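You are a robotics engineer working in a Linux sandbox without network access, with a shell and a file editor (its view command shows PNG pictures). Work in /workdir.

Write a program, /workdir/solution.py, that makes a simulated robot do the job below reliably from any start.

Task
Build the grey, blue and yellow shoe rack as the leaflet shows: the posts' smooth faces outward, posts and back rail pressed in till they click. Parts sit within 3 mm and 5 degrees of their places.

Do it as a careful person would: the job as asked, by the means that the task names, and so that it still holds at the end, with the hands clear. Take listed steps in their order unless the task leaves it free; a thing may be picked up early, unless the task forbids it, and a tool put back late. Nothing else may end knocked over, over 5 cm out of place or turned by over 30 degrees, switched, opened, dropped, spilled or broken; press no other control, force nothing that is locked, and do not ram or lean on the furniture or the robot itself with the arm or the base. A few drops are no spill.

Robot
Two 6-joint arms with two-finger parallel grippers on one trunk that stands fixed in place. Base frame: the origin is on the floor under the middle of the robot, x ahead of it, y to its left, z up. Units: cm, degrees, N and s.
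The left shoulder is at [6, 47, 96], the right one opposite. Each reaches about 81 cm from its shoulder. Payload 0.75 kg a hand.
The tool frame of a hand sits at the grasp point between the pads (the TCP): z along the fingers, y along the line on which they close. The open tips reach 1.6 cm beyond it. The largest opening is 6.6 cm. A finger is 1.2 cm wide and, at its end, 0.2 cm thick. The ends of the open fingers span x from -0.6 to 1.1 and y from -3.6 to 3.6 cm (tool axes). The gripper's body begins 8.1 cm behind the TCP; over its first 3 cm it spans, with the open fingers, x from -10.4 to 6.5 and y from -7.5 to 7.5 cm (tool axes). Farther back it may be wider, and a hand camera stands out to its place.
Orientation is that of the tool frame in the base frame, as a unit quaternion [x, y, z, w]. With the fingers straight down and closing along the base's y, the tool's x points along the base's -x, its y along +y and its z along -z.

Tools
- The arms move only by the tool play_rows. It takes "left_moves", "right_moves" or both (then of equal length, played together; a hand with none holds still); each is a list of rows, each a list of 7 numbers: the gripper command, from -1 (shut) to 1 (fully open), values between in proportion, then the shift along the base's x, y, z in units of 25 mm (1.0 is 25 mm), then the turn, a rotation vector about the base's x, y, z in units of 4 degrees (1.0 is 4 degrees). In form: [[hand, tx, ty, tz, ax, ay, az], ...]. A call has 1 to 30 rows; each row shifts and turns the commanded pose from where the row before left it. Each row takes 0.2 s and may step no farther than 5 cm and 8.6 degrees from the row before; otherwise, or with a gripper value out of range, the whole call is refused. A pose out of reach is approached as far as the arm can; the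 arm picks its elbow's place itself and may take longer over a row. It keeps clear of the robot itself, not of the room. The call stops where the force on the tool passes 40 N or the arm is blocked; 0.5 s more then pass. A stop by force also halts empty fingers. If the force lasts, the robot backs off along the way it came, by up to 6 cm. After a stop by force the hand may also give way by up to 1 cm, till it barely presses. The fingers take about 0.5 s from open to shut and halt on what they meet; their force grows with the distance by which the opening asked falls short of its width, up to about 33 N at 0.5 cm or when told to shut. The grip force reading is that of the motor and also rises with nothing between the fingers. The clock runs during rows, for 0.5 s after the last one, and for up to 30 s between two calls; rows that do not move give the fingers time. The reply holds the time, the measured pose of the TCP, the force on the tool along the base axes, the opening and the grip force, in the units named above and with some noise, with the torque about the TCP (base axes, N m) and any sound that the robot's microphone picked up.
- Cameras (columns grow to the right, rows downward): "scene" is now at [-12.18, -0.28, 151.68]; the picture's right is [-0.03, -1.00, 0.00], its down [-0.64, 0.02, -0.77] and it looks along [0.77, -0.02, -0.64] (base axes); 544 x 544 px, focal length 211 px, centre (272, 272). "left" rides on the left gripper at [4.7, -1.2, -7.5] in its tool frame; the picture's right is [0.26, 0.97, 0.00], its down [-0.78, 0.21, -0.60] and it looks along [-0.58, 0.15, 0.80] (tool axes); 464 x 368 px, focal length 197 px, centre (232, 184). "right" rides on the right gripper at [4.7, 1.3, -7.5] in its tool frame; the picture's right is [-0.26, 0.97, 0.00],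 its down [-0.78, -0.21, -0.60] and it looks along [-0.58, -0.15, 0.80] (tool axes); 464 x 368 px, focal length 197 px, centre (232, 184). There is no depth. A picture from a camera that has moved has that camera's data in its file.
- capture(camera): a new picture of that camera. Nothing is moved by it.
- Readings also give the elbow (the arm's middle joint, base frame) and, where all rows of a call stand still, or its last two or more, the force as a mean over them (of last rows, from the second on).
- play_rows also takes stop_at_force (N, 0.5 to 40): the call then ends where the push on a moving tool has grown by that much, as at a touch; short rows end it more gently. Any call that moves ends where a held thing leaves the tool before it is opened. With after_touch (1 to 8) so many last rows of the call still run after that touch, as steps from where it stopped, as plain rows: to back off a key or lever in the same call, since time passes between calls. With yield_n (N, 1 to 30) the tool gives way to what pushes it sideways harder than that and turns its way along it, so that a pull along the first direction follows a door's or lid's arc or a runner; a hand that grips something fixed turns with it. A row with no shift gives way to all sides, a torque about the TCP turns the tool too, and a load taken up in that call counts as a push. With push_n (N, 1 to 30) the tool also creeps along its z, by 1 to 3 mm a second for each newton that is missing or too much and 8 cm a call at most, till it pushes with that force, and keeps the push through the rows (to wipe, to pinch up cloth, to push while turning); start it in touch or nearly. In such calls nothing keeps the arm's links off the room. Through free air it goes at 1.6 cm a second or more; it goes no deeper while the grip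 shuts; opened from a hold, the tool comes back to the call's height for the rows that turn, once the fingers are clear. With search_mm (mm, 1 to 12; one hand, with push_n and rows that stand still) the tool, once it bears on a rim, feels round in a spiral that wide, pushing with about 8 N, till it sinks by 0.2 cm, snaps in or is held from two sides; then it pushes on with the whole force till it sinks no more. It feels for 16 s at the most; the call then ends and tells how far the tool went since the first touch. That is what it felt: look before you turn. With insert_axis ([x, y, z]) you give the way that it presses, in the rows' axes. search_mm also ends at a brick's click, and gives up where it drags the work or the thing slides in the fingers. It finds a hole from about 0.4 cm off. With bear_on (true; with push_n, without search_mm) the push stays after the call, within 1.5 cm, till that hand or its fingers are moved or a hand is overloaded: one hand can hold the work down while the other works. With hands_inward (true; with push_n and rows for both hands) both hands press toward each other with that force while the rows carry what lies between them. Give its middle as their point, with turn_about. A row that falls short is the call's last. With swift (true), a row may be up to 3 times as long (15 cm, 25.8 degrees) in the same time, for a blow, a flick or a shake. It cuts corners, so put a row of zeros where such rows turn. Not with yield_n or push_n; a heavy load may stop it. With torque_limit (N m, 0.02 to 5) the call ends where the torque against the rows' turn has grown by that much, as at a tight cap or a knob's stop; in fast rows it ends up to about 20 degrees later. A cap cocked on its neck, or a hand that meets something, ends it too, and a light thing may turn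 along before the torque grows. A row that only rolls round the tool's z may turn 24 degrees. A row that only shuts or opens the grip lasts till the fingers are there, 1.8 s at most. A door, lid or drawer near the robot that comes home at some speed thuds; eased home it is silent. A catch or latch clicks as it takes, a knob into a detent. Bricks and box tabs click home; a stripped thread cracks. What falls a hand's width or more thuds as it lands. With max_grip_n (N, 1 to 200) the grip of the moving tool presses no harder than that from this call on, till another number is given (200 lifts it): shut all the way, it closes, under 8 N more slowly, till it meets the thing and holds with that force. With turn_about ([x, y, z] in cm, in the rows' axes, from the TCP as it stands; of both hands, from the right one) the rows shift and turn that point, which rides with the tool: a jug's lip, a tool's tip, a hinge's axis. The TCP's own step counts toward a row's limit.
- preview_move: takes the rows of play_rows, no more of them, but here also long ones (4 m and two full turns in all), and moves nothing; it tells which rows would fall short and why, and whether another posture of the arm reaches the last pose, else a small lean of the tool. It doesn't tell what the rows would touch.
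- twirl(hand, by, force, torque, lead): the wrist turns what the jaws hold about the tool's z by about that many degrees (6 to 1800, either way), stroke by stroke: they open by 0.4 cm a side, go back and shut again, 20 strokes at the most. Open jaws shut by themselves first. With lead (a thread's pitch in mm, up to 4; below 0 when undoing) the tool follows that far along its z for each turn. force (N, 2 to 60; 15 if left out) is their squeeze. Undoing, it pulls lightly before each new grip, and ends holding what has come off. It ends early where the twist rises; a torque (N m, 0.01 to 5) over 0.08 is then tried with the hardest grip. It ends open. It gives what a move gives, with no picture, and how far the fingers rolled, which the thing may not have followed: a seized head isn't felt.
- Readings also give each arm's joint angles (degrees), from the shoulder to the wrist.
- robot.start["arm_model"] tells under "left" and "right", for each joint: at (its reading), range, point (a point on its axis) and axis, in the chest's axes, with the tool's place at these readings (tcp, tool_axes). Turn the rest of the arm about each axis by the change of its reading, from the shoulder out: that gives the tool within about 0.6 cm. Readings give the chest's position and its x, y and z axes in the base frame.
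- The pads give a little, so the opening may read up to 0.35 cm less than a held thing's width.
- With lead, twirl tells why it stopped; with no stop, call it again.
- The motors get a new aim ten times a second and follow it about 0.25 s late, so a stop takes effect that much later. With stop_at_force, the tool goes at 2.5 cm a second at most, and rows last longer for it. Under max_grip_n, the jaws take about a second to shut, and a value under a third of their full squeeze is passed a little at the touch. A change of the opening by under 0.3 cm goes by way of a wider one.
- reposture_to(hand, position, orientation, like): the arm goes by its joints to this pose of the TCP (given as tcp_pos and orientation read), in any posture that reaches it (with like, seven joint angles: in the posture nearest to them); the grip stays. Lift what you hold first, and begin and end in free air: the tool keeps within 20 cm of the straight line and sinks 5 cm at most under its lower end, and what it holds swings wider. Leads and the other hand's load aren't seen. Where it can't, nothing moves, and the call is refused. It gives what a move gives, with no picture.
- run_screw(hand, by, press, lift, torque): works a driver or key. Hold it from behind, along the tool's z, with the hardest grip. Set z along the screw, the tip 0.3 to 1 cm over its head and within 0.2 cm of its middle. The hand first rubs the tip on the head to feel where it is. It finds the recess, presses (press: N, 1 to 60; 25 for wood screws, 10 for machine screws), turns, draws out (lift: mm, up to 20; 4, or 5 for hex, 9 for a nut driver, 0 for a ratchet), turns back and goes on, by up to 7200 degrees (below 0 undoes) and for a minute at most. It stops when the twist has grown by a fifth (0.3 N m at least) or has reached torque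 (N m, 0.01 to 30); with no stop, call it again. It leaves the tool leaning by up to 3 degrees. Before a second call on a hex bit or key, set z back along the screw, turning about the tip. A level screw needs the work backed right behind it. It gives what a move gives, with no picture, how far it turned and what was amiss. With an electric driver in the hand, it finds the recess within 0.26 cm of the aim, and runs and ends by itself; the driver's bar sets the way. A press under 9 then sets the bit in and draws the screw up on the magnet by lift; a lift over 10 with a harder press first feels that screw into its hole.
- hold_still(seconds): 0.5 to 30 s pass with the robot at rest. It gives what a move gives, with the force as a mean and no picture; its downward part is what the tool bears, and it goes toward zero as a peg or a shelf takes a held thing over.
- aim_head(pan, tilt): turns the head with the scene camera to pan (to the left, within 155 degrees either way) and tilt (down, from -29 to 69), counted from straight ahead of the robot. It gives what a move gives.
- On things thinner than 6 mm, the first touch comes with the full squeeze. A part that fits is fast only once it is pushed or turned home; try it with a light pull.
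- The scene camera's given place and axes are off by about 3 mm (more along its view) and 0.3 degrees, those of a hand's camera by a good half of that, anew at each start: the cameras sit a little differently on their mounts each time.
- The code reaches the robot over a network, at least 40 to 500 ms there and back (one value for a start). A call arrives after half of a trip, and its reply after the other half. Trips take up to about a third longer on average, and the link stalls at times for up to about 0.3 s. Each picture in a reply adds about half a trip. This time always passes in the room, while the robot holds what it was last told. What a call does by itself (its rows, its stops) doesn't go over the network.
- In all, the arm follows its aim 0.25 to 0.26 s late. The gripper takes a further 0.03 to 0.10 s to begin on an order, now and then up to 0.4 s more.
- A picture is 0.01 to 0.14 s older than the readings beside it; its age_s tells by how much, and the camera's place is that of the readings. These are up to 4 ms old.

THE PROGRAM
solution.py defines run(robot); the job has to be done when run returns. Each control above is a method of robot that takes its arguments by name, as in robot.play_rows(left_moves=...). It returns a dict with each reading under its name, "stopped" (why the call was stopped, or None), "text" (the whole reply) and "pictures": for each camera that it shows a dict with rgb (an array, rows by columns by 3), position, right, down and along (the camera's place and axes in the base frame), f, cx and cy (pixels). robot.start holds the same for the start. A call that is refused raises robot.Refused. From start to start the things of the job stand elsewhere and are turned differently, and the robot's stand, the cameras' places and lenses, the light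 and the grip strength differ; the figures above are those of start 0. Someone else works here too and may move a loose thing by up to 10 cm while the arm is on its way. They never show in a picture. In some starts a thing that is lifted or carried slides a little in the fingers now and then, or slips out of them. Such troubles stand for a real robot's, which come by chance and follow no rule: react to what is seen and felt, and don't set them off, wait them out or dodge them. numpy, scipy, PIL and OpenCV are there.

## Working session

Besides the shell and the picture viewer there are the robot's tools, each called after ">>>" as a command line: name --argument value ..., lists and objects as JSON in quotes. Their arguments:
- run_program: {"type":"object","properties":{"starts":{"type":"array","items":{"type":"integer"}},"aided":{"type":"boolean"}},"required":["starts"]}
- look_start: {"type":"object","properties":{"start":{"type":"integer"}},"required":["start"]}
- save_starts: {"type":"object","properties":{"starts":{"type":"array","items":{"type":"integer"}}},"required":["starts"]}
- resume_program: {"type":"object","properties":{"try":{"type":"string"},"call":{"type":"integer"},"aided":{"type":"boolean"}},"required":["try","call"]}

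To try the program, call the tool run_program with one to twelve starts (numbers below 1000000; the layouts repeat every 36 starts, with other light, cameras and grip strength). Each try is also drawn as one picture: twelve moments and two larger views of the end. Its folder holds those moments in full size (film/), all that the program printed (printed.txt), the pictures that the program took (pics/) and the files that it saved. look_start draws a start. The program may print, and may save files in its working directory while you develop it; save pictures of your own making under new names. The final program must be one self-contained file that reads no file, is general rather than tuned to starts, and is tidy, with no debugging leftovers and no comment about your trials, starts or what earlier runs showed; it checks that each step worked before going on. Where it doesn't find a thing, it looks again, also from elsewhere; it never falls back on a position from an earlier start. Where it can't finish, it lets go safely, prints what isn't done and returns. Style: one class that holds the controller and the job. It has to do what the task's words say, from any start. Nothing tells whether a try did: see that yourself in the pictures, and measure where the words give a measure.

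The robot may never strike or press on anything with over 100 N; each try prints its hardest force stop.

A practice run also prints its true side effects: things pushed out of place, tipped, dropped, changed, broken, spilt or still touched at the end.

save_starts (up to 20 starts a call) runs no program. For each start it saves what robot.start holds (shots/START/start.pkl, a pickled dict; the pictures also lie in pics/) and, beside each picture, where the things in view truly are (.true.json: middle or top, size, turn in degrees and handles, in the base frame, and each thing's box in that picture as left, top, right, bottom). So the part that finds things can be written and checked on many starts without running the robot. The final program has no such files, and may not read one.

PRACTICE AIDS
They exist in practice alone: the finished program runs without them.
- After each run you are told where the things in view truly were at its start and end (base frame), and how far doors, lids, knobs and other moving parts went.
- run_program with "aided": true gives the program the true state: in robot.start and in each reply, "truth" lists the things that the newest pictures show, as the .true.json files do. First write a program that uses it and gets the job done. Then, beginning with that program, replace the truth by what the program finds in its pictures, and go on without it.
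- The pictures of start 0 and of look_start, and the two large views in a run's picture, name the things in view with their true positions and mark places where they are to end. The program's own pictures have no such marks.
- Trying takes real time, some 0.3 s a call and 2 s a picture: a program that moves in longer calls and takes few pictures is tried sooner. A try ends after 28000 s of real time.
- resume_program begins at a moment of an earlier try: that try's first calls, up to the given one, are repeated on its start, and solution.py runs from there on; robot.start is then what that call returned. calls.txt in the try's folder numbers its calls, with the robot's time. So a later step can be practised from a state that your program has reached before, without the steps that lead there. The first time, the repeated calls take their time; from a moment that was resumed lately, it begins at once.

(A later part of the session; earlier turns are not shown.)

```bash
cd /workdir && cat src/c_arm.py src/d_kit.py
```

```text
# ---------------------------------------------------------------- the arms

SIDES = {'left': -1, 'right': 1}
UPPER, FORE, HAND = np.array([5.95, 0, 30.0]), 30.0, 19.98
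# The wrist is kept bent to one side, so that every tool pose has one posture.
LOW = np.array([-80, -75, 42, -172, 12, -172.0])
HIGH = np.array([115, 68, 168, 172, 122, 172.0])


def other(hand):
    return 'left' if hand == 'right' else 'right'


def shoulder(hand):
    return np.array([6.0, -47.0 * SIDES[hand], 96.0])


def spin(axis, angle):
    """Rotation matrices about a coordinate axis for an array of angles in degrees."""
    angle = np.radians(angle)
    R = np.zeros(np.shape(angle) + (3, 3))
    i, j = (axis + 1) % 3, (axis + 2) % 3
    R[..., axis, axis] = 1
    R[..., i, i] = R[..., j, j] = np.cos(angle)
    R[..., j, i] = np.sin(angle)
    R[..., i, j] = -R[..., j, i]
    return R


def links(hand, q):
    """Joint axes, joint places, elbow, wrist and tool pose for joint angles (any leading shape)."""
    q, s = np.asarray(q, float), SIDES[hand]
    waist = spin(2, s * q[..., 0])
    upper = waist @ spin(1, q[..., 1])
    fore = upper @ spin(1, q[..., 2])
    rolled = fore @ spin(2, s * q[..., 3])
    tool = rolled @ spin(1, q[..., 4]) @ spin(2, s * q[..., 5])
    elbow = shoulder(hand) + upper @ UPPER
    wrist = elbow + FORE * fore[..., 2]
    base = np.broadcast_to(shoulder(hand), elbow.shape)
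    axes = np.stack([s * waist[..., 2], waist[..., 1], waist[..., 1], s * fore[..., 2], rolled[..., 1], s * tool[..., 2]], -2)
    places = np.stack([base, base, elbow, wrist, wrist, wrist], -2)
    return Rec(axes=axes, places=places, elbow=elbow, wrist=wrist, T=frame(wrist + HAND * tool[..., 2], tool))


def joints_for(hand, T):
    """Joint angles for tool poses (any leading shape); see slack for whether they can be taken."""
    s, R = SIDES[hand], T[..., :3, :3]
    w = T[..., :3, 3] - HAND * R[..., 2] - shoulder(hand)
    upper, offset = norm(UPPER), np.arctan2(UPPER[0], UPPER[2])
    bend = np.arccos(np.clip((norm(w) ** 2 - upper ** 2 - FORE ** 2) / (2 * upper * FORE), -1, 1))
    waist = np.degrees(np.arctan2(w[..., 1], w[..., 0]))
    lift = np.arctan2(norm(w[..., :2]), w[..., 2]) - np.arctan2(FORE * np.sin(bend), upper + FORE * np.cos(bend))
    M = np.swapaxes(spin(2, waist) @ spin(1, np.degrees(lift + bend)), -1, -2) @ R
    rest = np.degrees([lift - offset, bend + offset, s * np.arctan2(M[..., 1, 2], M[..., 0, 2]),
                       np.arccos(np.clip(M[..., 2, 2], -1, 1)), s * np.arctan2(M[..., 2, 1], -M[..., 2, 0])])
    return np.stack([s * waist, *rest], -1)


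def slack(q):
    """Degrees left to the nearest limit; below zero the posture is out of reach."""
    return np.minimum(q - LOW, HIGH - q).min(-1)


def hand_solid(hand, width):
    """Fingers, gripper body and cameras in the tool frame."""
    finger = np.array([(-0.6, 1.05, 0, 0.5, 0.4, 1.6), (-1.15, 1.45, 0, 1.0, -1.0, 0.4), (-1.7, 2.0, 0, 1.6, -2.8, -1.0),
                       (-2.5, 2.6, 0.2, 2.4, -8.1, -2.8)]) + (0, 0, width / 2, width / 2, 0, 0)
    y = 1.3 * SIDES[hand]
    return boxes([*finger, *finger * (1, 1, -1, -1, 1, 1), (-2.3, 2.3, -7.5, 7.5, -11.3, -8.1), (-11.5, -2.3, -2.4, 2.4, -14, -8.6),
                  (2.3, 6.7, y - 1.6, y + 1.6, -10.2, -7.1), (-3, 3, -3, 3, -22.5, -11.3)])


def limb_solid(hand, q):
    """Forearm and upper arm in the base frame."""
    arm = links(hand, q)
    fore = np.column_stack([np.cross(arm.axes[1], unit(arm.wrist - arm.elbow)), arm.axes[1], unit(arm.wrist - arm.elbow)])
    upper = np.column_stack([np.cross(arm.axes[1], unit(arm.elbow - shoulder(hand))), arm.axes[1], unit(arm.elbow - shoulder(hand))])
    return joined([boxes((-3, 3, -3.5, 3.5, -3, 32), frame(arm.elbow, fore)), boxes((-5, 4, -5, 5, 0, 33), frame(shoulder(hand), upper))])


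def whole_arm(hand, T, width, grow=0.0):
    return joined([carried(T, hand_solid(hand, width), grow), limb_solid(hand, joints_for(hand, T))])


def room_for(hand, q, spheres, solid, limit=4.0):
    """Clearance from a solid of the arm at the postures q; spheres are those that ride with the tool."""
    arm = links(hand, q)
    along = np.linspace(0, 1, 9)[:, None]
    points = np.concatenate([apply(arm.T, spheres[:, :3]), arm.elbow[:, None] + along * (arm.wrist - arm.elbow)[:, None]], 1)
    return clearance(points, np.r_[spheres[:, 3], np.full(9, 3.8)], solid, limit)


def strides(a, b, length):
    """Postures from a to b, so spaced that nothing on the arm goes much farther than length between two."""
    count = int(np.ceil(norm((b - a) * (0.9, 0.9, 0.7, 0.35, 0.45, 0.25)) / length))
    return np.linspace(a, b, max(count, 1) + 1)


def route(hand, start, goal, room, rng, trials=1500):
    """Postures that lead from start to goal with clearance, or None; room(q) gives the clearance of postures.
    Two trees grow toward each other; the clearance asked for is less near tight ends, and shrinks if they fail to meet."""
    ends, weights, margin = np.array([start, goal]), np.array([0.9, 0.9, 0.7, 0.3, 0.4, 0.2]), 2.5
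    tight = np.minimum(room(ends), margin) - 0.35

    def advance(a, b):
        """The free part of the straight way from a to b, and whether that is all of it."""
        q = strides(a, b, 1.5)
        for first in range(0, len(q), 16):
            some = q[first:first + 16]
            free = room(some) >= np.minimum(margin, (tight + 0.1 * np.maximum(norm((some[:, None] - ends) * weights) - 2, 0)).min(1))
            if not free.all():
                return q[:first + free.argmin()], False
        return q, True

    def grow(tree, target):
        """Add a branch toward the target. Gives the way to its end from the root, and whether it got there."""
        way = tree[norm((np.array([way[-1] for way in tree]) - target) * weights).argmin()]
        q, arrived = advance(way[-1], target)
        if arrived or len(q) > 3:
            tree.append(way + [q[-1 if arrived else -2]])
            return tree[-1], arrived
        return None, False

    trees = [[start]], [[goal]]
    for trial in range(trials):
        margin, own, far = max(2.5 - 0.5 * (trial // 150), 1.0), trees[trial % 2], trees[1 - trial % 2]
        target = own[rng.integers(len(own))][-1]
        if not trial:
            target = goal
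        elif rng.uniform() < 0.6:
            size = rng.uniform(0.15, 1)
            T = links(hand, target).T @ frame(-12 * size * rng.uniform() * EZ)
            target = joints_for(hand, moved(T, size * (rng.normal(size=3) * 7 + (-3, 0, 16)), size * rng.normal(size=3) * 12))
        else:
            target = target + rng.uniform() * (far[rng.integers(len(far))][-1] - target) + rng.normal(size=6) * 9 / weights
        way, _ = grow(own, np.clip(target, LOW + 2, HIGH - 2) if trial else target)
        rest, met = grow(far, way[-1]) if way else (None, False)
        if met:
            stops = (way + rest[-2::-1])[::-1 if trial % 2 else 1]
            for _ in range(2):
                marks = np.vstack([strides(a, b, 14)[:-1] for a, b in zip(stops, stops[1:])] + [goal])
                stops, k = [start], 0
                while k < len(marks) - 1:
                    k = next(i for i in range(len(marks) - 1, k, -1) if i == k + 1 or advance(marks[k], marks[i])[1])
                    stops.append(marks[k])
            return stops
    return None


# ---------------------------------------------------------------- the kit
# A post has its origin at the foot, on the middle of its smooth face, x outward and z up. A shelf has its origin on
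# the middle of its top, y toward the back. The rail has its origin at the foot of its back, the board on its top.

TABLE = 74.0
WIDE, DEEP, ROUND, THICK = 12.52, 13.02, 2.70, 1.7
POST, PEG, WALL, RAIL = 13.13, 1.46, 0.76, 4.45
LEVELS = POST * np.array([0, 0.012, 0.035, 0.07, 0.11, 0.16, 0.25, 0.45, 0.62, 0.74, 0.82, 0.88, 0.93, 0.965, 0.988, 1])
STANDING = np.array([[1, 0, 0], [0, 0, 1], [0, -1, 0.0]])


def bend(along, depth, radius):
    """Plan of the points that lie so far along, and so deep under, a flat or rounded face."""
    along, depth = np.broadcast_arrays(np.asarray(along, float), depth)
    if not radius:
        return np.stack([-depth, along], -1)
    angle = np.clip(along / radius, -np.pi / 4, np.pi / 4)
    extra, r = along - angle * radius, radius - depth
    return np.stack([r * np.cos(angle) - extra * np.sin(angle) - radius, r * np.sin(angle) + extra * np.cos(angle)], -1)


def face_at(along, radius):
    """Frame on such a face, x outward."""
    return upright(*bend(along, 0.0, radius), 0, np.clip(np.degrees(along / radius), -45, 45) if radius else 0)


def level(T, plan, z=0.0):
    return apply(T, np.column_stack([plan, np.full(len(plan), z)]))


def oblong(T, half, near, far):
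    return level(T, [(-near, -half), (-near, half), (-far, half), (-far, -half)])


def corner_site(side, back=DEEP):
    cut = ROUND * (1 - np.sqrt(0.5))
    return upright(side * (WIDE - cut), back - cut, 0, 90 - 45 * side)


def side_site(side):
    return upright(side * WIDE, -5.51, 0, 90 - 90 * side)


def post_shape(radius, widths, peg, tabs):
    rings = []
    for z, width in zip(LEVELS, widths):
        arc = np.linspace(-1, 1, 7) * min(radius * np.pi / 4, width - 0.05) if radius else []
        along = np.r_[-width, arc, width]
        rings.append(level(np.eye(4), np.vstack([bend(along, 0.0, radius), bend(along, WALL, radius)[::-1]]), z))
    pegs = [prism(oblong(face_at(s, radius), 0.555, 0.28, 0.65)[:, :2], -PEG, 0) for s in (-peg, peg)]
    return mesh([loft(rings), *pegs, *[prism(oblong(face_at(s, radius), 0.56, 0.25, 0.63)[:, :2], POST, 14.44) for s in tabs]])


def shelf_shape():
    def ring(inset, z):
        corner = level(corner_site(1), bend(np.linspace(-1, 1, 7) * ROUND * np.pi / 4, inset, ROUND), z)
        return np.vstack([corner, (corner * (-1, 1, 1))[::-1], corner * (-1, -1, 1), (corner * (1, -1, 1))[::-1]])
    holes = [oblong(site, 0.63, 0.24, 0.75) for side in (1, -1) for s in (1, -1)
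             for site in (corner_site(side) @ face_at(2.16 * s, ROUND), side_site(side) @ face_at(1.55 * s, 0))]
    return mesh([loft([ring(-0.08, -THICK), ring(-0.08, -0.3), ring(0.0, 0)])], holes)


def rail_shape():
    def ring(z):
        along = np.r_[-3.03, np.linspace(-1, 1, 7) * ROUND * np.pi / 4]
        outer, inner = (level(corner_site(1, 0), bend(along, depth, ROUND), z) for depth in (0.0, WALL))
        return np.vstack([outer, (outer * (-1, 1, 1))[::-1], inner * (-1, 1, 1), inner[::-1]])
    pegs = [prism(oblong(corner_site(side, 0) @ face_at(2.17 * s, ROUND), 0.555, 0.28, 0.65)[:, :2], -PEG, 0)
            for side in (1, -1) for s in (1, -1)]
    return mesh([loft([ring(0), ring(RAIL)]), *pegs])


def corner_solid(T, spans):
    """A rounded wall from rows (half its length, from z, to z)."""
    solids = [boxes((-WALL - 0.05, 0, -0.85, 0.85, spans[0][1], spans[-1][2]), T)]
    for s in (1, -1):
        solids += [boxes((-WALL, 0, -1.0 * s, (width - 1.8) * s, z0, z1), T @ face_at(1.8 * s, ROUND)) for width, z0, z1 in spans]
    return joined(solids)


def board_blocks():
    holders = [(x - 3.58, x + 3.58, y - 2.98, y + 2.98, 0, 1.67) for x in (-10.5, 0.5) for y in (21.9, 30.9, -21.07, -30.07)]
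    bars = [(-11, 3, *sorted((y + 0.96 * s, y + 2.13 * s)), 0, 4.96) for y in (40.5, -40.5) for s in (1, -1)]
    return [(-17, 17, -44, 44, -0.75, 0), *holders, *bars, (7.78, 8.53, -39.7, -13.8, 0, 0.46), (12.3, 13.06, -39.7, -13.8, 0, 2.48)]


# Where the board's holders take the parts.
HOLDERS = {
    **{f'{colour} corner post {k + 1}': upright(x + 0.35, -21.85 - 9 * k, 1.71, -45) for colour, x in (('grey', -10.5), ('blue', 0.5)) for k in (0, 1)},
    **{f'{colour} side post {k + 1}': upright(x, 21 + 9 * k, 1.71, -90) for colour, x in (('grey', -10.5), ('blue', 0.5)) for k in (0, 1)},
    'blue shelf': frame((-4, 41.35, 13.1), STANDING), 'yellow shelf': frame((-4, -39.65, 13.1), STANDING),
    'yellow rail': upright(12.0, -26.5, 1.47, -90)}

KINDS = {
    'side post': Rec(
        shape=post_shape(0, [3.29, 3.29, 2.64, 2.18, 1.91, 1.63, 1.55, 1.51, 1.56, 1.71, 1.99, 2.35, 2.78, 3.22, 3.78, 3.78],
                         1.54, (-3.09, 0, 3.09)),
        solid=boxes([(-WALL, 0, -w, w, z0, z1) for w, z0, z1 in ((2.1, -PEG, 11), (3.2, 0, 0.8), (2.7, 11, 12.3), (3.7, 12.3, 14.44))])),
    'corner post': Rec(
        shape=post_shape(ROUND, [3.05, 3.05, 2.64, 2.31, 2.14, 2.02, 1.97, 1.97, 1.99, 2.05, 2.14, 2.31, 2.62, 3.07, 3.7, 3.7], 2.175, (0,)),
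        solid=joined([corner_solid(np.eye(4), ((2.9, -PEG, 0.8), (2.05, 0.8, 11.7), (3.5, 11.7, POST))), boxes((-WALL, 0, -0.6, 0.6, POST, 14.44))])),
    'shelf': Rec(shape=shelf_shape(), solid=boxes([(-12.6, 12.6, -11.6, 11.6, -THICK, 0), (-11.1, 11.1, -13.1, 13.1, -THICK, 0)])),
    'rail': Rec(shape=rail_shape(), solid=joined([boxes((-10.2, 10.2, -WALL, 0, 0, RAIL)),
                                                  *[corner_solid(corner_site(side, 0), ((3.0, -PEG, RAIL),)) for side in (1, -1)]])),
    'board': Rec(shape=mesh([block(*bounds) for bounds in board_blocks()]), solid=boxes(board_blocks())),
}


def grip_set(rows):
    """Grips from rows (point, way of the fingers, closing line, width, cost to hold, cost to press in), each both ways up."""
    rows = [(frame(point, np.column_stack([np.cross(s * closing, way), s * closing, way])), *rest)
            for point, way, closing, *rest in rows for s in (1, -1)]
    return Rec(**dict(zip(('T', 'width', 'hold', 'press'), map(np.array, zip(*rows)))))


def leaning(pitch, toward):
    """The way straight down, swung by pitch degrees toward a level direction."""
    return np.sin(np.radians(pitch)) * toward - np.cos(np.radians(pitch)) * EZ


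def side_post_grips():
    rows = [((-0.4, 0, 11.8), -EZ, EX, 0.8, 0, 0)]
    for s in (1, -1):
        rows += [((-0.4, 0, 11.8), leaning(s * pitch, EY), EX, 0.8, pitch / 60, pitch / 40) for pitch in (15, 30, 45)]
        rows += [((-0.4, 1.6 * s, 12.2), leaning(-s * pitch, EY), EX, 0.8, 0.2 + pitch / 90, 0.3 + pitch / 60) for pitch in (20, 40, 55, 70, 90)]
        for z in (2.8, 5.2, 8.0):
            rows += [((-0.38, 0, z), leaning(s * pitch, EY), EX, 0.8, 0.2, 0.8) for pitch in (35, 50, 70, 90, 110, 130)]
        for z in (4.0, 6.8):
            rows += [((-0.38, 0, z), leaning(s * pitch, EX), EY, 3.8, 9, 20) for pitch in (45, 60, 75, 90, 110, 130)]
            for pitch in (65, 90, 115):
                way = leaning(s * pitch, EX)
                rows.append(((-0.38 + 0.45 * s, 0, z) - (1.6 + 0.6 * abs(way[2])) * way, way, EY, 3.8, 9, 20))
    return grip_set(rows)


def corner_post_grips():
    rows = [((-0.4, 0, 12.5), leaning(pitch, EY), EX, 0.8, abs(pitch) / 60, abs(pitch) / 40) for pitch in (-10, 0, 10)]
    for s in (1, -1):
        for z in (2.8, 5.2, 8.0):
            rows += [((-0.63, 0.3 * s, z), leaning(s * pitch, EY), EX, 1.3, 0.6, 1.2) for pitch in (60, 75, 90, 110, 130)]
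        # The wall near one edge, and the flat wings at the head.
        for along, z, pitches, width, hold in ((1.0, 3.0, (50, 70, 90, 110, 130), 1.0, 1.2), (1.0, 9.0, (50, 70, 90, 110, 130), 1.0, 1.2),
                                               (2.9, 12.5, (0, 25, 50, 70, 90, 115), 0.8, 1.4)):
            face = face_at(along * s, ROUND)
            for pitch in pitches:
                way = leaning(-s * pitch, face[:3, 1])
                rows.append((apply(face, (-0.45, 0, z)) - 0.7 * way, way, face[:3, 0], width, hold, 8))
        for z in (3.2, 6.0, 8.8):
            rows += [((-0.8, 0, z), leaning(s * pitch, EX), EY, 3.6, 0.6, 1.3) for pitch in (45, 60, 75, 90, 110, 130)]
            for pitch in (50, 70, 90, 110, 130):
                way = leaning(s * pitch, EX)
                rows.append(((0.05 if s > 0 else -1.75, 0, z) - 1.6 * way - 0.6 * s * abs(way[2]) * EX, way, EY, 3.6, 1.0 + abs(pitch - 90) / 60, 6))
    return grip_set(rows)


def shelf_grips():
    rows = []
    for k in range(4):
        T = upright(0, 0, -THICK / 2, 90 * k)
        out, half = (WIDE, DEEP) if k % 2 == 0 else (DEEP, WIDE)
        for along in (-9.5, -5.0, -1.5, 1.5, 5.0, 9.5):
            for swing in (-45, -22, 0, 22, 45):
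                if along * swing >= 0 or abs(along) < 9:
                    rows.append((apply(T, (out - 1.6, along, 0)), T[:3, :3] @ rot((0, 0, swing)) @ -EX, EZ, THICK,
                                 abs(along) / 12 + abs(swing) / 90, abs(along) / 12 + abs(swing) / 90))
    return grip_set(rows)


def rail_grips():
    rows = []
    for x in (-7.5, -4, 0, 4, 7.5):
        for pitch in (-60, -45, -30, -15, 0, 15, 30, 45, 60, 150, 180, 210):
            rows.append(((x, -WALL / 2, 2.7 if pitch < 90 else 1.8), leaning(pitch, EX), EY, 0.8, abs(x) / 10 + min(abs(pitch), 60) / 120,
                         abs(x) / 3 + abs(pitch) / 60))
    rows += [((x, -WALL / 2, 4.3), leaning(pitch, EX), EY, 0.8, 1.5, 2 + abs(x) / 3) for x in (-5, 0, 5) for pitch in (-20, 0, 20)]
    for s in (1, -1):
        # The turned-in ends, and the wall from edge to edge.
        for pitch in (-60, -40, -20, 0, 20, 40, 60, 90, 120, 140, 160, 180):
            way = leaning(pitch, EY)
            rows.append(((s * (WIDE - WALL / 2), -2.75, RAIL / 2) - (0.5 + 0.6 * abs(way[2])) * way, way, EX, 0.8, 1.6, 9))
        for x in (-6.5, 0, 6.5):
            for pitch in (-35, 0, 35):
                way = rot((0, 0, pitch)) @ (s * EY)
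                rows.append(((x, 0.05 if s > 0 else -1.6, RAIL / 2) - (1.6 + 0.6 * abs(way[0])) * way, way, EZ, RAIL, 3.0 if s > 0 else 1.4, 9))
    return grip_set(rows)


KINDS['side post'].grips, KINDS['corner post'].grips = side_post_grips(), corner_post_grips()
KINDS['shelf'].grips, KINDS['rail'].grips = shelf_grips(), rail_grips()
OPENING, BACK = 2.2, 4.5


def backed(T, distance):
    return T @ frame((0, 0, -distance))


@cache
def hand_spheres(hand, width):
    return beads(hand_solid(hand, width))


def opening_for(width):
    return min(round(width + OPENING, 1), 6.6)


def room_beside(grips, T, width):
    """How far the open hand keeps, in each of the grips, from another hand that holds the part at T."""
    return clearance(grips.swept, grips.radii, carried(T, hand_solid('right', opening_for(width))), 2.0).min(1)


def hand_points(tools, widths):
    """Spheres of the open hand on its way to each of the tool poses: their places and radii."""
    spheres = np.array([hand_spheres('left', opening_for(width)) for width in widths])
    return np.stack([apply(backed(tools, back), spheres[..., :3]) for back in (0, 2, BACK)], 1), spheres[:, None, :, 3]


@cache
def grips_of(kind):
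    """The grips of a kind in which the open hand keeps off the part, and which pairs leave room for both hands."""
    grips = KINDS[kind].grips
    grips = select(grips, clearance(*hand_points(grips.T, grips.width), KINDS[kind].solid).min(1) > 0.15)
    swept, grips.radii = hand_points(grips.T, grips.width)
    grips.swept = swept[:, ::2]
    room = np.array([room_beside(grips, T, width) for T, width in zip(grips.T, grips.width)])
    grips.apart = np.minimum(room, room.T)
    return grips


@cache
def picks_of(kind, daring):
    """Tool poses for taking a resting part. It may be met at a slant round its long axis, since it rolls straight as the
    fingers shut; daring ones are also swung and shifted along the pads."""
    grips, axis, rng, picks = grips_of(kind), KINDS[kind].spine[:3, 2], np.random.default_rng(0), []
    most = {'shelf': 0, 'rail': 58}.get(kind, 36)
    for slant in np.linspace(-most, most, 41 if daring else 2 * round(most / 12) + 1):
        slants = slant * (np.abs(grips.T[:, :3, 1] @ axis) < 0.5)
        along, swing, twist, aside, back = daring * rng.uniform((-1.2, -14, -9, -0.6, 0), (1.2, 14, 9, 0.6, 0.45), (len(slants), 5)).T
        along *= np.abs(grips.T[:, :3, 1] @ axis) < 0.3
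        tools = np.array([moved(T @ moved(np.eye(4), (0, y, -b), (0, s, t), 0.8 * EZ), a * axis, angle * axis, apply(T, 0.8 * EZ))
                          for T, angle, a, s, t, y, b in zip(grips.T, slants, along, swing, twist, aside, back)])
        clear = (clearance(*hand_points(tools, grips.width), KINDS[kind].solid).min(1) > 0.15) & (daring | (slants == slant))
        cost = (slants / 24) ** 2 + 0.3 * np.abs(along) + 2 * back + (twist / 9) ** 2 + 2 * aside ** 2
        picks += [(k, tools[k], grips.width[k], cost[k]) for k in np.flatnonzero(clear)]
    return Rec(**dict(zip(('grip', 'T', 'width', 'cost'), map(np.array, zip(*picks)))))


def entry_of(kind, way, lean):
    """How a part goes into its holes: it leans and is drawn along the way, with the tip of a peg lowest."""
    pegs = KINDS[kind].shape.V[KINDS[kind].shape.V[:, 2] < -1]
    lowest = pegs @ lean > (pegs @ lean).max() - 0.02
    return Rec(way=unit(way), turn=np.cross(EZ, lean), tip=pegs[lowest].mean(0))


def leant(entry, height):
    """Pose against its place of a part about to enter, with the tip at that height over the shelf."""
    return moved(np.eye(4), (PEG + height) * EZ - LEAD * entry.way, entry.turn, entry.tip)


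LEAD = 0.4
KINDS['corner post'].entries = [entry_of('corner post', (-1, 0, 0), (-12, 0, 0))]
KINDS['side post'].entries = [entry_of('side post', (-1, s, 0), (-10, 9 * s, 0)) for s in (1, -1)]
KINDS['rail'].entries = [entry_of('rail', (s, -1, 0), (3 * s, -10, 0)) for s in (1, -1)]
for name in ('corner post', 'side post'):
    KINDS[name].telling = [(-0.5, y, z) for y in (-1.6, 1.6) for z in (0.3, 0.3, 2, 2, 5, 9)]
    KINDS[name].spine, KINDS[name].length = frame((-0.6, 0, 6.6)), 14.0
KINDS['rail'].spine, KINDS['rail'].length = frame((0, -0.6, 2.2), rot((0, 90, 0))), 23.0
KINDS['shelf'].spine = np.eye(4)
KINDS['rail'].telling = [(x, y, z) for x, y in ((-12, -3), (-9, 0), (9, 0), (12, -3)) for z in (0.3, 3)]
```

```bash
cd /workdir && cat src/e_core.py
```

```text
# ---------------------------------------------------------------- the job

FRICTION = np.array([0.3, 0.62, 0.37, 0.15, 0.15, 0.25])
PLAY = np.array([0.08, 0.09, 0.12, 0.14, 0.14, 0.14])
ARM_SPREAD = np.r_[0.7, 0.6, 0.8, 1.7, 1.5, 1.7, PLAY]


def lever(T, middle, pivot):
    """Maps a twist in the axes of T about a point in it to one in the base axes about the pivot."""
    R = T[:3, :3]
    return np.block([[R, np.radians(np.cross(R.T, pivot - apply(T, middle))).T], [np.zeros((3, 3)), R]])


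def spread(shift, turn):
    return np.diag(np.r_[np.ones(3) * shift, np.ones(3) * turn] ** 2)


MISFIT = {'side post': spread(0.02, 0.15), 'corner post': spread(0.02, 0.15), 'shelf': spread(0.02, 0.08),
          'rail': spread(0.03, 0.15), 'board': spread(0.1, 0.2)}


class ShoeRackJob:
    """Controller and job. One Kalman filter holds the arms' hidden errors, the cameras' mounts and the parts' poses."""

    def __init__(self, robot):
        self.robot, self.rng = robot, np.random.default_rng(0)
        self.cov, self.nodes, self.things, self.arms, self.eyes = np.zeros((0, 0)), [], {}, {}, {}
        for hand in SIDES:
            self.arms[hand] = self.add_node(hand, None, None, np.diag(ARM_SPREAD ** 2), terms=np.zeros(len(ARM_SPREAD)),
                                            side=np.zeros(6), q=None, grip=1.0, held=None)
        self.take_in(robot.start)
        for name, picture in robot.start['pictures'].items():
            arm = self.arms.get(name)
            mount = inv(arm.read) @ camera_pose(picture) if arm else camera_pose(picture)
            self.eyes[name] = self.add_node(name + ' eye', arm, mount, spread(0.17, 0.2) if arm else spread(0.3, 0.3), mount=mount,
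                                            grey=guess_grey(picture, 0.13 if arm else 0.04), taught=False, lens=lens_of(picture))
        self.board = self.add_thing('board', 'board', 'wood', np.eye(4), None)
        self.base = self.add_thing('grey shelf', 'shelf', 'grey', np.eye(4), self.board)
        for name, T in HOLDERS.items():
            colour, kind = name.rstrip(' 12').split(' ', 1)
            self.add_thing(name, kind, colour, T, self.board)
        # Nothing that is yet to be found stands higher than this.
        self.unseen = TABLE + 28

    # ------------------------------------------------------------ what is where

    def add_node(self, name, parent, T, cov, middle=np.zeros(3), **more):
        node = Rec(name=name, parent=parent, T=T, middle=middle, slot=slice(len(self.cov), len(self.cov) + len(cov)), **more)
        self.cov = block_diag(self.cov, cov) if self.nodes else cov
        self.nodes.append(node)
        return node

    def add_thing(self, name, kind, colour, T, parent):
        model = KINDS[kind]
        self.things[name] = self.add_node(name, parent, T, spread(0.1, 0.7), model.shape.middle, kind=kind, colour=colour,
                                          shape=model.shape, solid=model.solid, known=False, fitted=False, misses=0,
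                                          failed_grips=np.zeros(0, int))
        return self.things[name]

    def pose(self, node):
        return node.T if node.parent is None else self.pose(node.parent) @ node.T

    def holder(self, thing):
        """The hand that holds a thing, if any."""
        return next((hand for hand, arm in self.arms.items() if arm.held is thing), None)

    def centre(self, node):
        return apply(self.pose(node), node.middle)

    def slope(self, node, pivot):
        """How a node shifts and turns about the pivot as the filter's state changes."""
        H = np.zeros((6, len(self.cov)))
        while node:
            if node.name in self.arms:
                arm = links(node.name, node.q)
                H[:, node.slot] = np.tile(np.vstack([np.radians(np.cross(arm.axes, pivot - arm.places)).T, arm.axes.T]), 2)
            else:
                H[:, node.slot] = lever(self.pose(node), node.middle, pivot)
            node = node.parent
        return H

    def doubt(self, node, against, pivot):
        """Covariance of one node's pose against another's."""
        H = self.slope(node, pivot) - self.slope(against, pivot)
        return H @ self.cov @ H.T

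    def nudge(self, change):
        for node in self.nodes:
            step = change[node.slot]
            if node.name in self.arms:
                node.terms = node.terms + step
                self.set_reading(node, node.read)
            else:
                node.T = node.T @ moved(np.eye(4), step[:3], step[3:], node.middle)

    def attach(self, node, parent):
        """Let a thing ride with another from now on, or with none."""
        T, pivot = self.pose(node), self.centre(node)
        F = np.eye(len(self.cov))
        F[node.slot] = np.linalg.solve(lever(T, node.middle, pivot), self.slope(node, pivot) - self.slope(parent, pivot))
        self.cov = F @ self.cov @ F.T
        node.parent, node.T = parent, inv(self.pose(parent)) @ T if parent else T

    def put(self, node, parent, T, cov):
        """Forget where a thing was: it is now at T against the parent."""
        self.cov[node.slot], self.cov[:, node.slot] = 0, 0
        self.cov[node.slot, node.slot] = cov
        node.parent, node.T = parent, T

    def rest(self, thing, T, cov):
        """A thing is now known to rest at a pose in the base frame."""
        self.put(thing, self.board, inv(self.board.T) @ T, cov)
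        thing.known = True

    def lose(self, thing, why):
        """Give up on where a thing is; it has to be found anew."""
        if self.holder(thing):
            self.arms[self.holder(thing)].held = None
        self.rest(thing, self.pose(thing), spread(1, 5))
        thing.known = False
        raise Trouble(f'the {thing.name} {why}')

    def loosen(self, node, cov, axes=None):
        """Allow that a thing has moved; cov is in its own axes or the given ones."""
        turn = np.eye(6) if axes is None else np.kron(np.eye(2), self.pose(node)[:3, :3].T @ axes)
        self.cov[node.slot, node.slot] += turn @ cov @ turn.T

    def set_reading(self, arm, read):
        """Take a new tool pose as read. Its joints are off by fixed zero errors and by play that changes as they move."""
        q = joints_for(arm.name, read) + arm.terms[:6] + arm.terms[6:]
        if arm.q is not None:
            keep, play = np.ones(len(self.cov)), np.arange(arm.slot.stop - 6, arm.slot.stop)
            keep[play] = np.exp(-np.abs(joints_for(arm.name, read) - joints_for(arm.name, arm.read)) / 10)
            self.cov *= np.outer(keep, keep)
            self.cov[play, play] += (1 - keep[play] ** 2) * PLAY ** 2
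            arm.terms = arm.terms * keep[arm.slot]
        arm.read, arm.q, arm.T = read, q, links(arm.name, q).T

    def take_in(self, reply):
        self.reply = reply
        for hand, arm in self.arms.items():
            self.set_reading(arm, frame(reply[hand + '_tcp_pos'], Rotation.from_quat(reply[hand + '_orientation']).as_matrix()))
            arm.width, arm.force = reply[hand + '_width'], np.array(reply[hand + '_ft_force'])

    def arm_solid(self, hand, grow=0.0):
        return whole_arm(hand, self.arms[hand].T, self.arms[hand].width, grow)

    def solids(self, skip=()):
        """Everything known that can be in the way, by name."""
        found = {name: carried(self.pose(thing), thing.solid) for name, thing in self.things.items() if thing.known}
        found.update({hand: self.arm_solid(hand) for hand in SIDES})
        return {name: solid for name, solid in found.items() if name not in skip}

    def keep_out(self):
        """Where the leaflet stands, and the things beyond the board's left end lie."""
        return boxes([(21, 45, 5, 58, -1, 33), (-25, 25, 45, 90, -1, 9)], self.board.T)

    def obstacles(self, skip=()):
        fixed = boxes([(25, 120, -110, 110, 0, self.unseen), (-40, 22, -62, 62, 0, 84), (-40, -4, -18, 18, 84, 165)])
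        return joined([fixed, *([self.keep_out()] if self.board.known else []), *self.solids(skip).values()])

    # ------------------------------------------------------------ looking

    def snap(self, camera):
        """A new picture, with the camera's best known pose and what may stand in front of things."""
        eye, arm = self.eyes[camera], self.arms.get(camera)
        picture = self.robot.capture(camera=camera)['pictures'][camera]
        if arm:
            self.set_reading(arm, camera_pose(picture) @ inv(eye.mount))
        else:
            eye.T, eye.mount = camera_pose(picture) @ inv(eye.mount) @ eye.T, camera_pose(picture)
        view = make_view(picture, eye.grey)
        view.eye, view.T = eye, self.pose(eye)
        if arm:
            view.free = clear_of_fingers(view, eye.T, arm.width)
        self.cast_screens(view)
        return view

    def cast_screens(self, view):
        view.T, view.screens = self.pose(view.eye), self.solids(SIDES)
        view.screens.update({hand: self.arm_solid(hand, 0.15) for hand, arm in self.arms.items() if arm is not view.eye.parent})

    def sight(self, view, things, enough=0.55):
        """Fit things to the newest picture and let the filter learn from those that are found. Gives their sights."""
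        self.cast_screens(view)
        sights, sought = ([Rec(view=view, body=thing, T=self.pose(thing), expected=self.pose(thing), pivot=self.centre(thing))
                           for thing in things] for _ in range(2))
        cov = self.sight_cov(sights)
        refine(sights, cov)
        if search(sought, cov, self.rng):
            refine(sought, cov)
            sights = max(sights, sought, key=lambda trial: sum(s.support * np.sqrt(s.count) for s in trial) * (1.04 if trial is sights else 1))
        found = [s for s in sights if s.count >= 15 and s.support >= enough]
        if found and any(s.count and s.support < enough for s in sights):
            refine(found, self.sight_cov(found), (2, 1.5))
        if found:
            self.learn(found)
        return sights

    def sight_slope(self, sights):
        return np.vstack([self.slope(s.body, s.pivot) - self.slope(s.view.eye, s.pivot) for s in sights])

    def sight_cov(self, sights):
        H = self.sight_slope(sights)
        return H @ self.cov @ H.T + block_diag(*[MISFIT[s.body.kind] for s in sights])

    def learn(self, sights):
        view, total = sights[0].view, np.zeros(len(self.cov))
        info, pull = block_diag(*[s.info for s in sights]), np.concatenate([s.pull for s in sights])
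        for _ in range(3):
            back = view.T @ inv(self.pose(view.eye))
            miss = np.concatenate([twist_to(back @ self.pose(s.body), s.T, s.pivot) for s in sights])
            H = self.sight_slope(sights)
            gain = self.cov @ H.T @ np.linalg.inv(np.eye(len(info)) + info @ self.sight_cov(sights))
            change = gain @ (info @ (miss + H @ total) + pull) - total
            total += change
            self.nudge(change)
        self.cov -= gain @ info @ H @ self.cov
        self.cov = (self.cov + self.cov.T) / 2

    # ------------------------------------------------------------ moving

    def riders(self, hand):
        """Spheres that ride with the tool: the hand and what it holds."""
        arm = self.arms[hand]
        spheres = [hand_spheres(hand, round(arm.width, 1))]
        if arm.held:
            spheres.append(beads(carried(arm.held.T, arm.held.solid), 1.2 if arm.held.kind == 'shelf' else 0.55))
        return np.vstack(spheres)

    def play(self, moves, **options):
        """Play the rows given for each hand. Gives why the arms stopped early, if they did."""
        for first in range(0, max(map(len, moves.values())), 30):
            self.take_in(self.robot.play_rows(**{hand + '_moves': np.array(rows[first:first + 30]).tolist() for hand, rows in moves.items()},
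                                              **options))
            for arm in self.arms.values():
                if arm.held and arm.width < 0.25:
                    self.lose(arm.held, 'has slipped out of the fingers')
                if arm.held and arm.held.known and arm.width < arm.held.width - 1.2:
                    arm.held.known = False
                    raise Trouble(f'the {arm.held.name} has rolled in the fingers')
            if self.reply['stopped']:
                break
        return self.reply['stopped']

    def rows_along(self, hand, path):
        """Rows that go through the postures and then rest, leading each joint by its friction."""
        arm = self.arms[hand]
        aims = [arm.q + FRICTION * arm.side]
        for before, q in zip([arm.q, *path], path):
            arm.side = np.clip(arm.side + np.sign(q - before) * ramp(np.abs(q - before), 0.02, 0.1) * 2, -1, 1)
            aims.append(q + FRICTION * arm.side)
        poses, rows = links(hand, np.array(aims) - arm.terms[:6] - arm.terms[6:]).T, []
        for A, B in zip(poses, poses[1:]):
            shift, turn = gap(A, B)
            count = int(max(norm(shift) / 4.9, norm(turn) / 8.5)) + 1
            rows += [np.r_[arm.grip, shift / 2.5 / count, turn / 4 / count]] * count
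        return rows + [np.r_[arm.grip, np.zeros(6)]] * 2

    def follow(self, hand, path, **options):
        return self.play({hand: self.rows_along(hand, path)}, **options)

    def paced(self, hand, postures, step):
        """Postures along a fine path, a row apart, starting and ending gently."""
        poses = links(hand, postures).T
        turns = np.degrees(Rotation.from_matrix(poses[1:, :3, :3] @ np.swapaxes(poses[:-1, :3, :3], 1, 2)).magnitude())
        cost = np.max([norm(np.diff(poses[:, :3, 3], axis=0)), turns / 2, np.abs(np.diff(postures, axis=0)).max(1) / 3], 0)
        gone = np.r_[0, np.cumsum(cost + 1e-9)]
        count = int(np.ceil(gone[-1] / step)) + (2 if gone[-1] > 2.5 else 0)
        speed = np.minimum(np.minimum(np.arange(count) + 1, count - np.arange(count)) / 3, 1)
        return np.column_stack([np.interp(gone[-1] * np.cumsum(speed) / speed.sum(), gone, column) for column in postures.T])

    def travel(self, hand, T, skip=()):
        """Go to a pose by a clear way."""
        arm, goal = self.arms[hand], joints_for(hand, T)
        solid, spheres = self.obstacles([hand, arm.held and arm.held.name, *skip]), self.riders(hand)
        stops = route(hand, arm.q, goal, lambda q: room_for(hand, q, spheres, solid, 2.6), self.rng) if slack(goal) > -6 else None
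        if stops is None:
            raise Trouble(f'no way for the {hand} arm')
        if self.follow(hand, np.vstack([self.paced(hand, strides(a, b, 1.5), 4.0) for a, b in zip(stops, stops[1:])])):
            raise Trouble(f'the {hand} arm was stopped: {self.reply["stopped"]}')

    def slide(self, hand, T, step=1.5, **options):
        """Go to a pose in a straight line."""
        start = self.arms[hand].T
        shift, turn = gap(start, T)
        count = int(max(norm(shift), norm(turn) / 2) / step) + 1
        return self.follow(hand, [joints_for(hand, between(start, T, (k + 1) / count)) for k in range(count)], **options)

    def settle(self, hand, T, within=0.12, tries=3, point=np.zeros(3)):
        """Close in on a pose till a point of the tool is within so many cm of its place."""
        for _ in range(tries):
            now = self.arms[hand].T
            if norm(apply(now, point) - apply(T, point)) < within and norm(gap(now, T)[1]) < 5 * within:
                break
            self.slide(hand, T)

    def set_grip(self, hand, width, **options):
        arm = self.arms[hand]
        arm.grip = float(np.clip(width / 3.3 - 1, -1, 1))
        self.play({hand: [np.r_[arm.grip, np.zeros(6)]] * 2}, **options)
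```

```bash
cd /workdir && cat src/f_plan.py src/g_hands.py
```

```text
    # ------------------------------------------------------------ choosing grips and places

    def tool_costs(self, hand, thing, poses, tools, widths, give=0.0):
        """What each tool pose against a part costs if that rests at the first pose and is held at the others; inf where
        it won't do. The margins are less by give."""
        tools = np.array(poses) @ tools[:, None]
        q = joints_for(hand, np.concatenate([tools, *[backed(tools[:, :1], back) for back in (1.2, 2.6, BACK)]], 1))
        loose, cost = slack(q).min(1) + 4 * give, np.full(len(tools), np.inf)
        solid = self.obstacles([thing.name, *SIDES])
        for width in np.unique(widths[loose > 1]):
            some = np.flatnonzero((loose > 1) & (widths == width))
            spheres = hand_spheres(hand, opening_for(width))
            # The fingertips may come close to things; the rest of the hand needs more room.
            depth = -spheres[:, 2]
            spheres = spheres + np.outer(0.25 * ramp(depth, -1, 1) + (0.55 + give / 2) * ramp(depth, 2, 8) - give, (0, 0, 0, 1))
            room = room_for(hand, q[some].reshape(-1, 6), spheres, solid, 1.5).reshape(len(some), -1).min(1)
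            cost[some] = np.where(room > 0.05, 0.8 * (1 - ramp(room, 0, 1.2)) + 1.2 * (1 - ramp(loose[some], 1, 14)), np.inf)
        return cost

    def pick_costs(self, hand, thing, daring, T):
        """For each grip, what it costs to take a part that rests at T with it, and the best tool pose for that."""
        grips, picks = grips_of(thing.kind), picks_of(thing.kind, daring > 0)
        # The fingertips may touch what the part lies on.
        poses = [frame(0.4 * EZ) @ T, frame(3 * EZ) @ T]
        each = picks.cost + self.tool_costs(hand, thing, poses, picks.T, picks.width, 0.35 * max(daring - 1, 0))
        cost, tools = np.full(len(grips.width), np.inf), grips.T.copy()
        for k in np.argsort(-each):
            cost[picks.grip[k]], tools[picks.grip[k]] = each[k], picks.T[k]
        return grips.hold + cost + 2.5 * np.bincount(thing.failed_grips, minlength=len(cost)), tools

    def can_pick(self, thing, daring, T):
        return any(np.isfinite(self.pick_costs(hand, thing, daring, T)[0]).any() for hand in SIDES)

    def meeting(self, thing, tools, widths):
        """A pose in the air at which both hands can hold a part, by the given tool poses against it."""
        count, board = 1500, self.board.T[:3, 3]
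        ways = {hand: tool[:3, 2] for hand, tool in tools.items()}
        across = unit(ways['right'] - ways['left'])
        onward = unit(np.cross(across, np.cross(ways['right'] + ways['left'] + 1e-3, across)))
        turns = spin(1, self.rng.uniform(-180, 180, count) * (1 if ways['left'] @ ways['right'] < -0.6 else 0.35) + 40)
        turns = Rotation.from_rotvec(self.rng.normal(size=(count, 3)) * 18, degrees=True).as_matrix() @ turns
        places = self.rng.uniform((board[0] - 10, -12, 86), (board[0] + 12, 12, 124), (count, 3))
        poses = frame(places, turns @ np.array([onward, across, np.cross(onward, across)])) @ frame(-thing.middle)
        q = {hand: joints_for(hand, np.stack([poses @ tool, backed(poses @ tool, BACK)], 1)) for hand, tool in tools.items()}
        loose = np.minimum(slack(q['left']), slack(q['right'])).min(1)
        score = np.minimum(loose, 22) - 0.25 * places[:, 2] - 0.3 * np.abs(places[:, 0] - board[0])
        if thing.kind == 'shelf':
            score -= 25 * (1 - np.abs(poses[:, 2, 2]))
        best = np.flatnonzero(loose > 6)
        best = best[np.argsort(-score[best])[:200]]
        solid, part = self.obstacles([thing.name, *SIDES]), beads(thing.solid, 1.2)
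        for some in (best[:30], best[30:]):
            if len(some):
                room = [room_for(hand, q[hand][some, k], hand_spheres(hand, opening_for(widths[hand])), solid) for hand in SIDES for k in (0, 1)]
                clear = np.min([*room, clearance(apply(poses[some], part[:, :3]), part[:, 3], solid)], 0) > 3
                if clear.any():
                    return poses[some[clear.argmax()]]
        return None

    def chain_of_grips(self, thing, goals, daring):
        """The cheapest chain of grips, from hand to hand, that brings a part to one of the goals (each a list of poses)."""
        grips, hands = grips_of(thing.kind), list(SIDES)
        n = len(grips.width)
        cost = np.zeros((2 * n + 2, 2 * n + 2))
        source, sink, tools = 2 * n, 2 * n + 1, np.concatenate([grips.T, grips.T])
        passing = lambda room: np.where(room > 0.6, 3 + grips.hold + 1.5 * (1 - ramp(room, 0.6, 2)), 0)
        cost[:n, n:source] = cost[n:source, :n] = passing(grips.apart)
        first = tools.copy()
        for k, hand in enumerate(hands):
            own, others = slice(k * n, k * n + n), slice(n - k * n, 2 * n - k * n)
            if self.arms[hand].held is thing:
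                held = k * n + thing.grip
                tools[held] = first[held] = inv(thing.T)
                cost[source, held], cost[held, others] = 1, passing(room_beside(grips, tools[held], grips.width[thing.grip]))
            elif not self.holder(thing):
                cost[source, own], first[own] = self.pick_costs(hand, thing, daring, self.pose(thing))
            placing = [grips.press + self.tool_costs(hand, thing, goal, tools[own], grips.width) for goal in goals]
            cost[own, sink] = 1 + (np.min(placing, 0) if goals else 0)
            if self.arms[hand].held is thing and goals:
                cost[held, sink] = 1 + grips.press[thing.grip] + self.goal_costs(thing, goals).min()
        cost[~np.isfinite(cost)] = 0
        cost[source] += cost[source] > 0
        meetings = {}
        for _ in range(40):
            lengths, before = dijkstra(cost, indices=source, return_predecessors=True)
            if not np.isfinite(lengths[sink]):
                break
            chain = [before[sink]]
            while before[chain[0]] != source:
                chain.insert(0, before[chain[0]])
            for a, b in zip(chain, chain[1:]):
                if (a, b) not in meetings:
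                    meetings[a, b] = self.meeting(thing, {hands[k // n]: tools[k] for k in (a, b)}, {hands[k // n]: grips.width[k % n] for k in (a, b)})
                if meetings[a, b] is None:
                    cost[a, b] = cost[b, a] = 0
                    break
            else:
                poses = [self.pose(thing)] + [meetings[pair] for pair in zip(chain, chain[1:])]
                steps = [Rec(hand=hands[k // n], grip=k % n, tool=(first if k == chain[0] else tools)[k], T=T) for k, T in zip(chain, poses)]
                return Rec(cost=lengths[sink] + 3 * daring, steps=steps)
        return None

    def plan_grips(self, thing, goals, most=3):
        """A chain of grips, with as little daring in the pick as will do; None if there is none."""
        for daring in range(1 if self.holder(thing) else most + 1):
            plan = self.chain_of_grips(thing, goals, daring)
            if plan:
                return plan
        return None

    def goal_costs(self, part, goals):
        """What each goal costs with the grip in which a part is held."""
        tool, width = inv(part.T)[None], grips_of(part.kind).width[[part.grip]]
        return np.concatenate([self.tool_costs(self.holder(part), part, goal, tool, width, 0.4) for goal in goals])

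    def viewpoint(self, hand, points, skip, near, avoid=None, keep_off=(), steep=0.55):
        """A clear tool pose from which the hand's camera sees the points well."""
        count, arm, at = 5000, self.arms[hand], points.mean(0)
        if not arm.held and arm.grip < 1:
            self.set_grip(hand, 6.6)
        way = unit(self.rng.normal(size=(count, 3)) * (1, 1, 0.7) + unit(at - shoulder(hand)) * (1, 1, 0) - 2 * steep ** 2 * EZ)
        down = unit(np.cross(way, np.cross(self.rng.normal(size=(count, 3)) - 0.7 * EZ, way)))
        R = np.stack([down, np.cross(way, down), way], -1) @ spin(1, self.rng.uniform(6, 30, count))
        distance = near + 28 * self.rng.uniform(size=count) ** 2.5
        eyes = at - way * distance[:, None]
        tools = frame(eyes - R @ self.eyes[hand].T[:3, 3], R)
        q = joints_for(hand, tools)
        score = -distance / near - norm(q - arm.q) / 400 - 6 * steep * np.maximum(np.abs(way[:, 2] + steep) - 0.15, 0)
        if avoid is not None:
            score -= 3 * (way @ avoid) ** 2
        best, eye = np.flatnonzero(slack(q) > 5), self.eyes[hand]
        uv = pixels(eye.lens, apply(inv(tools[best] @ eye.T), points))
        score[best] += 3 * np.mean(lookup(clear_of_fingers(eye.lens, eye.T, arm.width), uv) * inside(eye.lens, uv, 12), -1)
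        best = best[np.argsort(-score[best])]
        solid = joined([self.obstacles([hand, arm.held and arm.held.name]), *keep_off])
        screens, choice = joined(self.solids([hand, *skip]).values()), None
        for first in range(0, len(best), 60):
            if choice and choice[0] > score[best[first]] - 0.3:
                break
            some = best[first:first + 60]
            for k in some[room_for(hand, q[some], self.riders(hand), solid) > 2.8][:20]:
                merit = score[k] - 3 * shadowed(eyes[k], points, screens).mean()
                if choice is None or merit > choice[0]:
                    choice = merit, tools[k]
        if choice is None:
            raise Trouble(f'no viewpoint for the {hand} camera')
        return choice[1]

    # ------------------------------------------------------------ taking and passing

    def landmarks(self, view, but):
        """The few resting things that fix the camera's pose best."""
        ranked = []
        for thing in self.things.values():
            if thing.known and thing not in but and not self.holder(thing) and thing.kind != 'board':
                points = apply(self.pose(thing), thing.shape.V[::max(len(thing.shape.V) // 25, 1)])
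                size = {'shelf': 4, 'rail': 1.5}.get(thing.kind, 1) / norm(self.centre(thing) - view.T[:3, 3])
                ranked.append((size * in_sight(view, points, [thing.name]).mean(), thing))
        return [thing for merit, thing in sorted(ranked, key=lambda pair: -pair[0])[:3] if merit > 0.005]

    def look(self, camera, *things):
        """Take a picture and find the things in it, one after the other. Gives their sights."""
        view = self.snap(camera)
        marks = self.landmarks(view, things)
        if marks:
            self.sight(view, marks)
        return [self.sight(view, [thing])[0] for thing in things]

    def confirm(self, camera, *things):
        """Look at things. Of one that isn't as expected allow that it has moved; if that doesn't help, it is lost."""
        for amount in (2.5, 5, 0):
            odd = [s.body for s in self.look(camera, *things) if s.count >= 30 and s.support < 0.55 - 0.12 * s.body.misses]
            if not odd:
                return
            if amount:
                self.unsettle(odd[0], amount)
        thing = odd[0]
        thing.misses += 1
        if self.holder(thing):
            thing.known = False
            raise Trouble(f'the {thing.name} has shifted in the fingers')
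        self.lose(self.base if thing.fitted else thing, 'has been moved')

    def unsettle(self, thing, amount):
        """Allow that a thing has slid and swung: in the fingers, with the rack on the board, or where it lies."""
        if self.holder(thing):
            T = thing.parent.T
            turn = np.linalg.solve(lever(self.pose(thing), thing.middle, T[:3, 3]), lever(T, np.zeros(3), T[:3, 3]))
            self.loosen(thing, amount ** 2 * turn @ spread((0.12, 0.05, 0.12), (1.5, 3.0, 2.0)) @ turn.T)
        elif thing.fitted or thing is self.base:
            self.loosen(self.base, amount ** 2 * spread((0.5, 0.5, 0), (0, 0, 1.5)))
        else:
            self.loosen(thing, amount ** 2 * spread((0.25, 0.25, 0.08), 2), np.eye(3))

    def park(self, hand):
        home = frame((26, -40 * SIDES[hand], 116), np.diag([-1.0, 1, -1]))
        if norm(gap(self.arms[hand].T, home)[0]) > 3:
            self.travel(hand, home)

    def reach_for(self, thing, step):
        """Bring an open hand before its grip on a part and look. Tells whether the part is still as the step took it to be."""
        self.set_grip(step.hand, opening_for(grips_of(thing.kind).width[step.grip]))
        before = self.pose(thing) @ step.tool
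        self.travel(step.hand, backed(before, BACK))
        self.confirm(step.hand, thing)
        shift, turn = gap(before, self.pose(thing) @ step.tool)
        return norm(shift) < 1 and norm(turn) < 8

    def take(self, thing, step):
        """Close the hand on a part that lies, stands or is held by the other hand."""
        hand, arm, giver, grips = step.hand, self.arms[step.hand], self.holder(thing), grips_of(thing.kind)
        aim, tool, width = self.pose(thing) @ step.tool, grips.T[step.grip], grips.width[step.grip]
        self.settle(hand, backed(aim, BACK - 0.5), 0.2, 2)
        stopped = self.slide(hand, aim, stop_at_force=15)
        if not stopped:
            self.settle(hand, aim, tries=2 if gap(arm.T, aim)[0] @ aim[:3, 2] < 0.3 else 1)
        if gap(arm.T, aim)[0] @ aim[:3, 2] < 0.8:
            self.set_grip(hand, 0)
        if arm.grip > -1 or arm.width < 0.25 or abs(arm.width - width) > 0.75:
            self.let_go(hand, width)
            self.unsettle(thing, 3)
            alike = np.all(np.isclose(grips.T[:, :3, 2:], tool[:3, 2:]), (1, 2))
            thing.failed_grips = np.append(thing.failed_grips, np.flatnonzero(alike))
            raise Trouble(f'the {hand} hand has missed the {thing.name}')
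        held = inv(arm.T) @ self.pose(thing)
        # The pads centre the part and lay it flat between them; along them it stays as it was.
        shift, turn = gap(np.eye(4), held @ tool)
        self.put(thing, arm, frame(shift * (1, 0, 1), rot(turn * (0, 1, 0))) @ inv(tool), np.zeros((6, 6)))
        arm.held, thing.grip, thing.width = thing, step.grip, arm.width
        self.unsettle(thing, 1 + norm(turn * (1, 0, 1)) / 25)
        if giver:
            self.let_go(giver)

    def let_go(self, hand, width=0.0):
        """Open the hand and draw it back, as far as the arm can."""
        arm = self.arms[hand]
        arm.held = None
        if arm.grip == -1:
            self.set_grip(hand, opening_for(max(arm.width, width)))
        ways = [moved(backed(arm.T, back), rise * EZ) for back, rise in ((BACK, 0), (3, 0), (2, 0), (1, 1))]
        self.slide(hand, next((T for T in ways if slack(joints_for(hand, T)) > -2), ways[-1]))

    def lift(self, hand, height):
        self.slide(hand, moved(self.arms[hand].T, height * EZ), 1.0)

    def fetch(self, thing, goals):
        """Get a part into the hand, and the grip, that can take it to one of the goals."""
        for turn in range(8):
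            plan, holder = self.plan_grips(thing, goals), self.holder(thing)
            if not plan and (holder or self.can_pick(thing, 3, self.pose(thing))):
                raise Trouble(f'no grip takes the {thing.name} to its place')
            if not plan:
                self.coax(thing)
            elif not holder:
                step = plan.steps[0]
                self.park(other(step.hand))
                if self.reach_for(thing, step) or turn >= 2:
                    self.take(thing, step)
                    self.lift(step.hand, 6.5 if thing.kind == 'shelf' else 3.5)
                    self.look(step.hand, thing)
            elif len(plan.steps) > 1:
                step = plan.steps[1]
                self.park(step.hand)
                self.travel(holder, step.T @ inv(thing.T))
                self.reach_for(thing, step)
                self.take(thing, step)
            else:
                return holder
        raise Trouble(f'the {thing.name} does not come to sit right in the hand')
```

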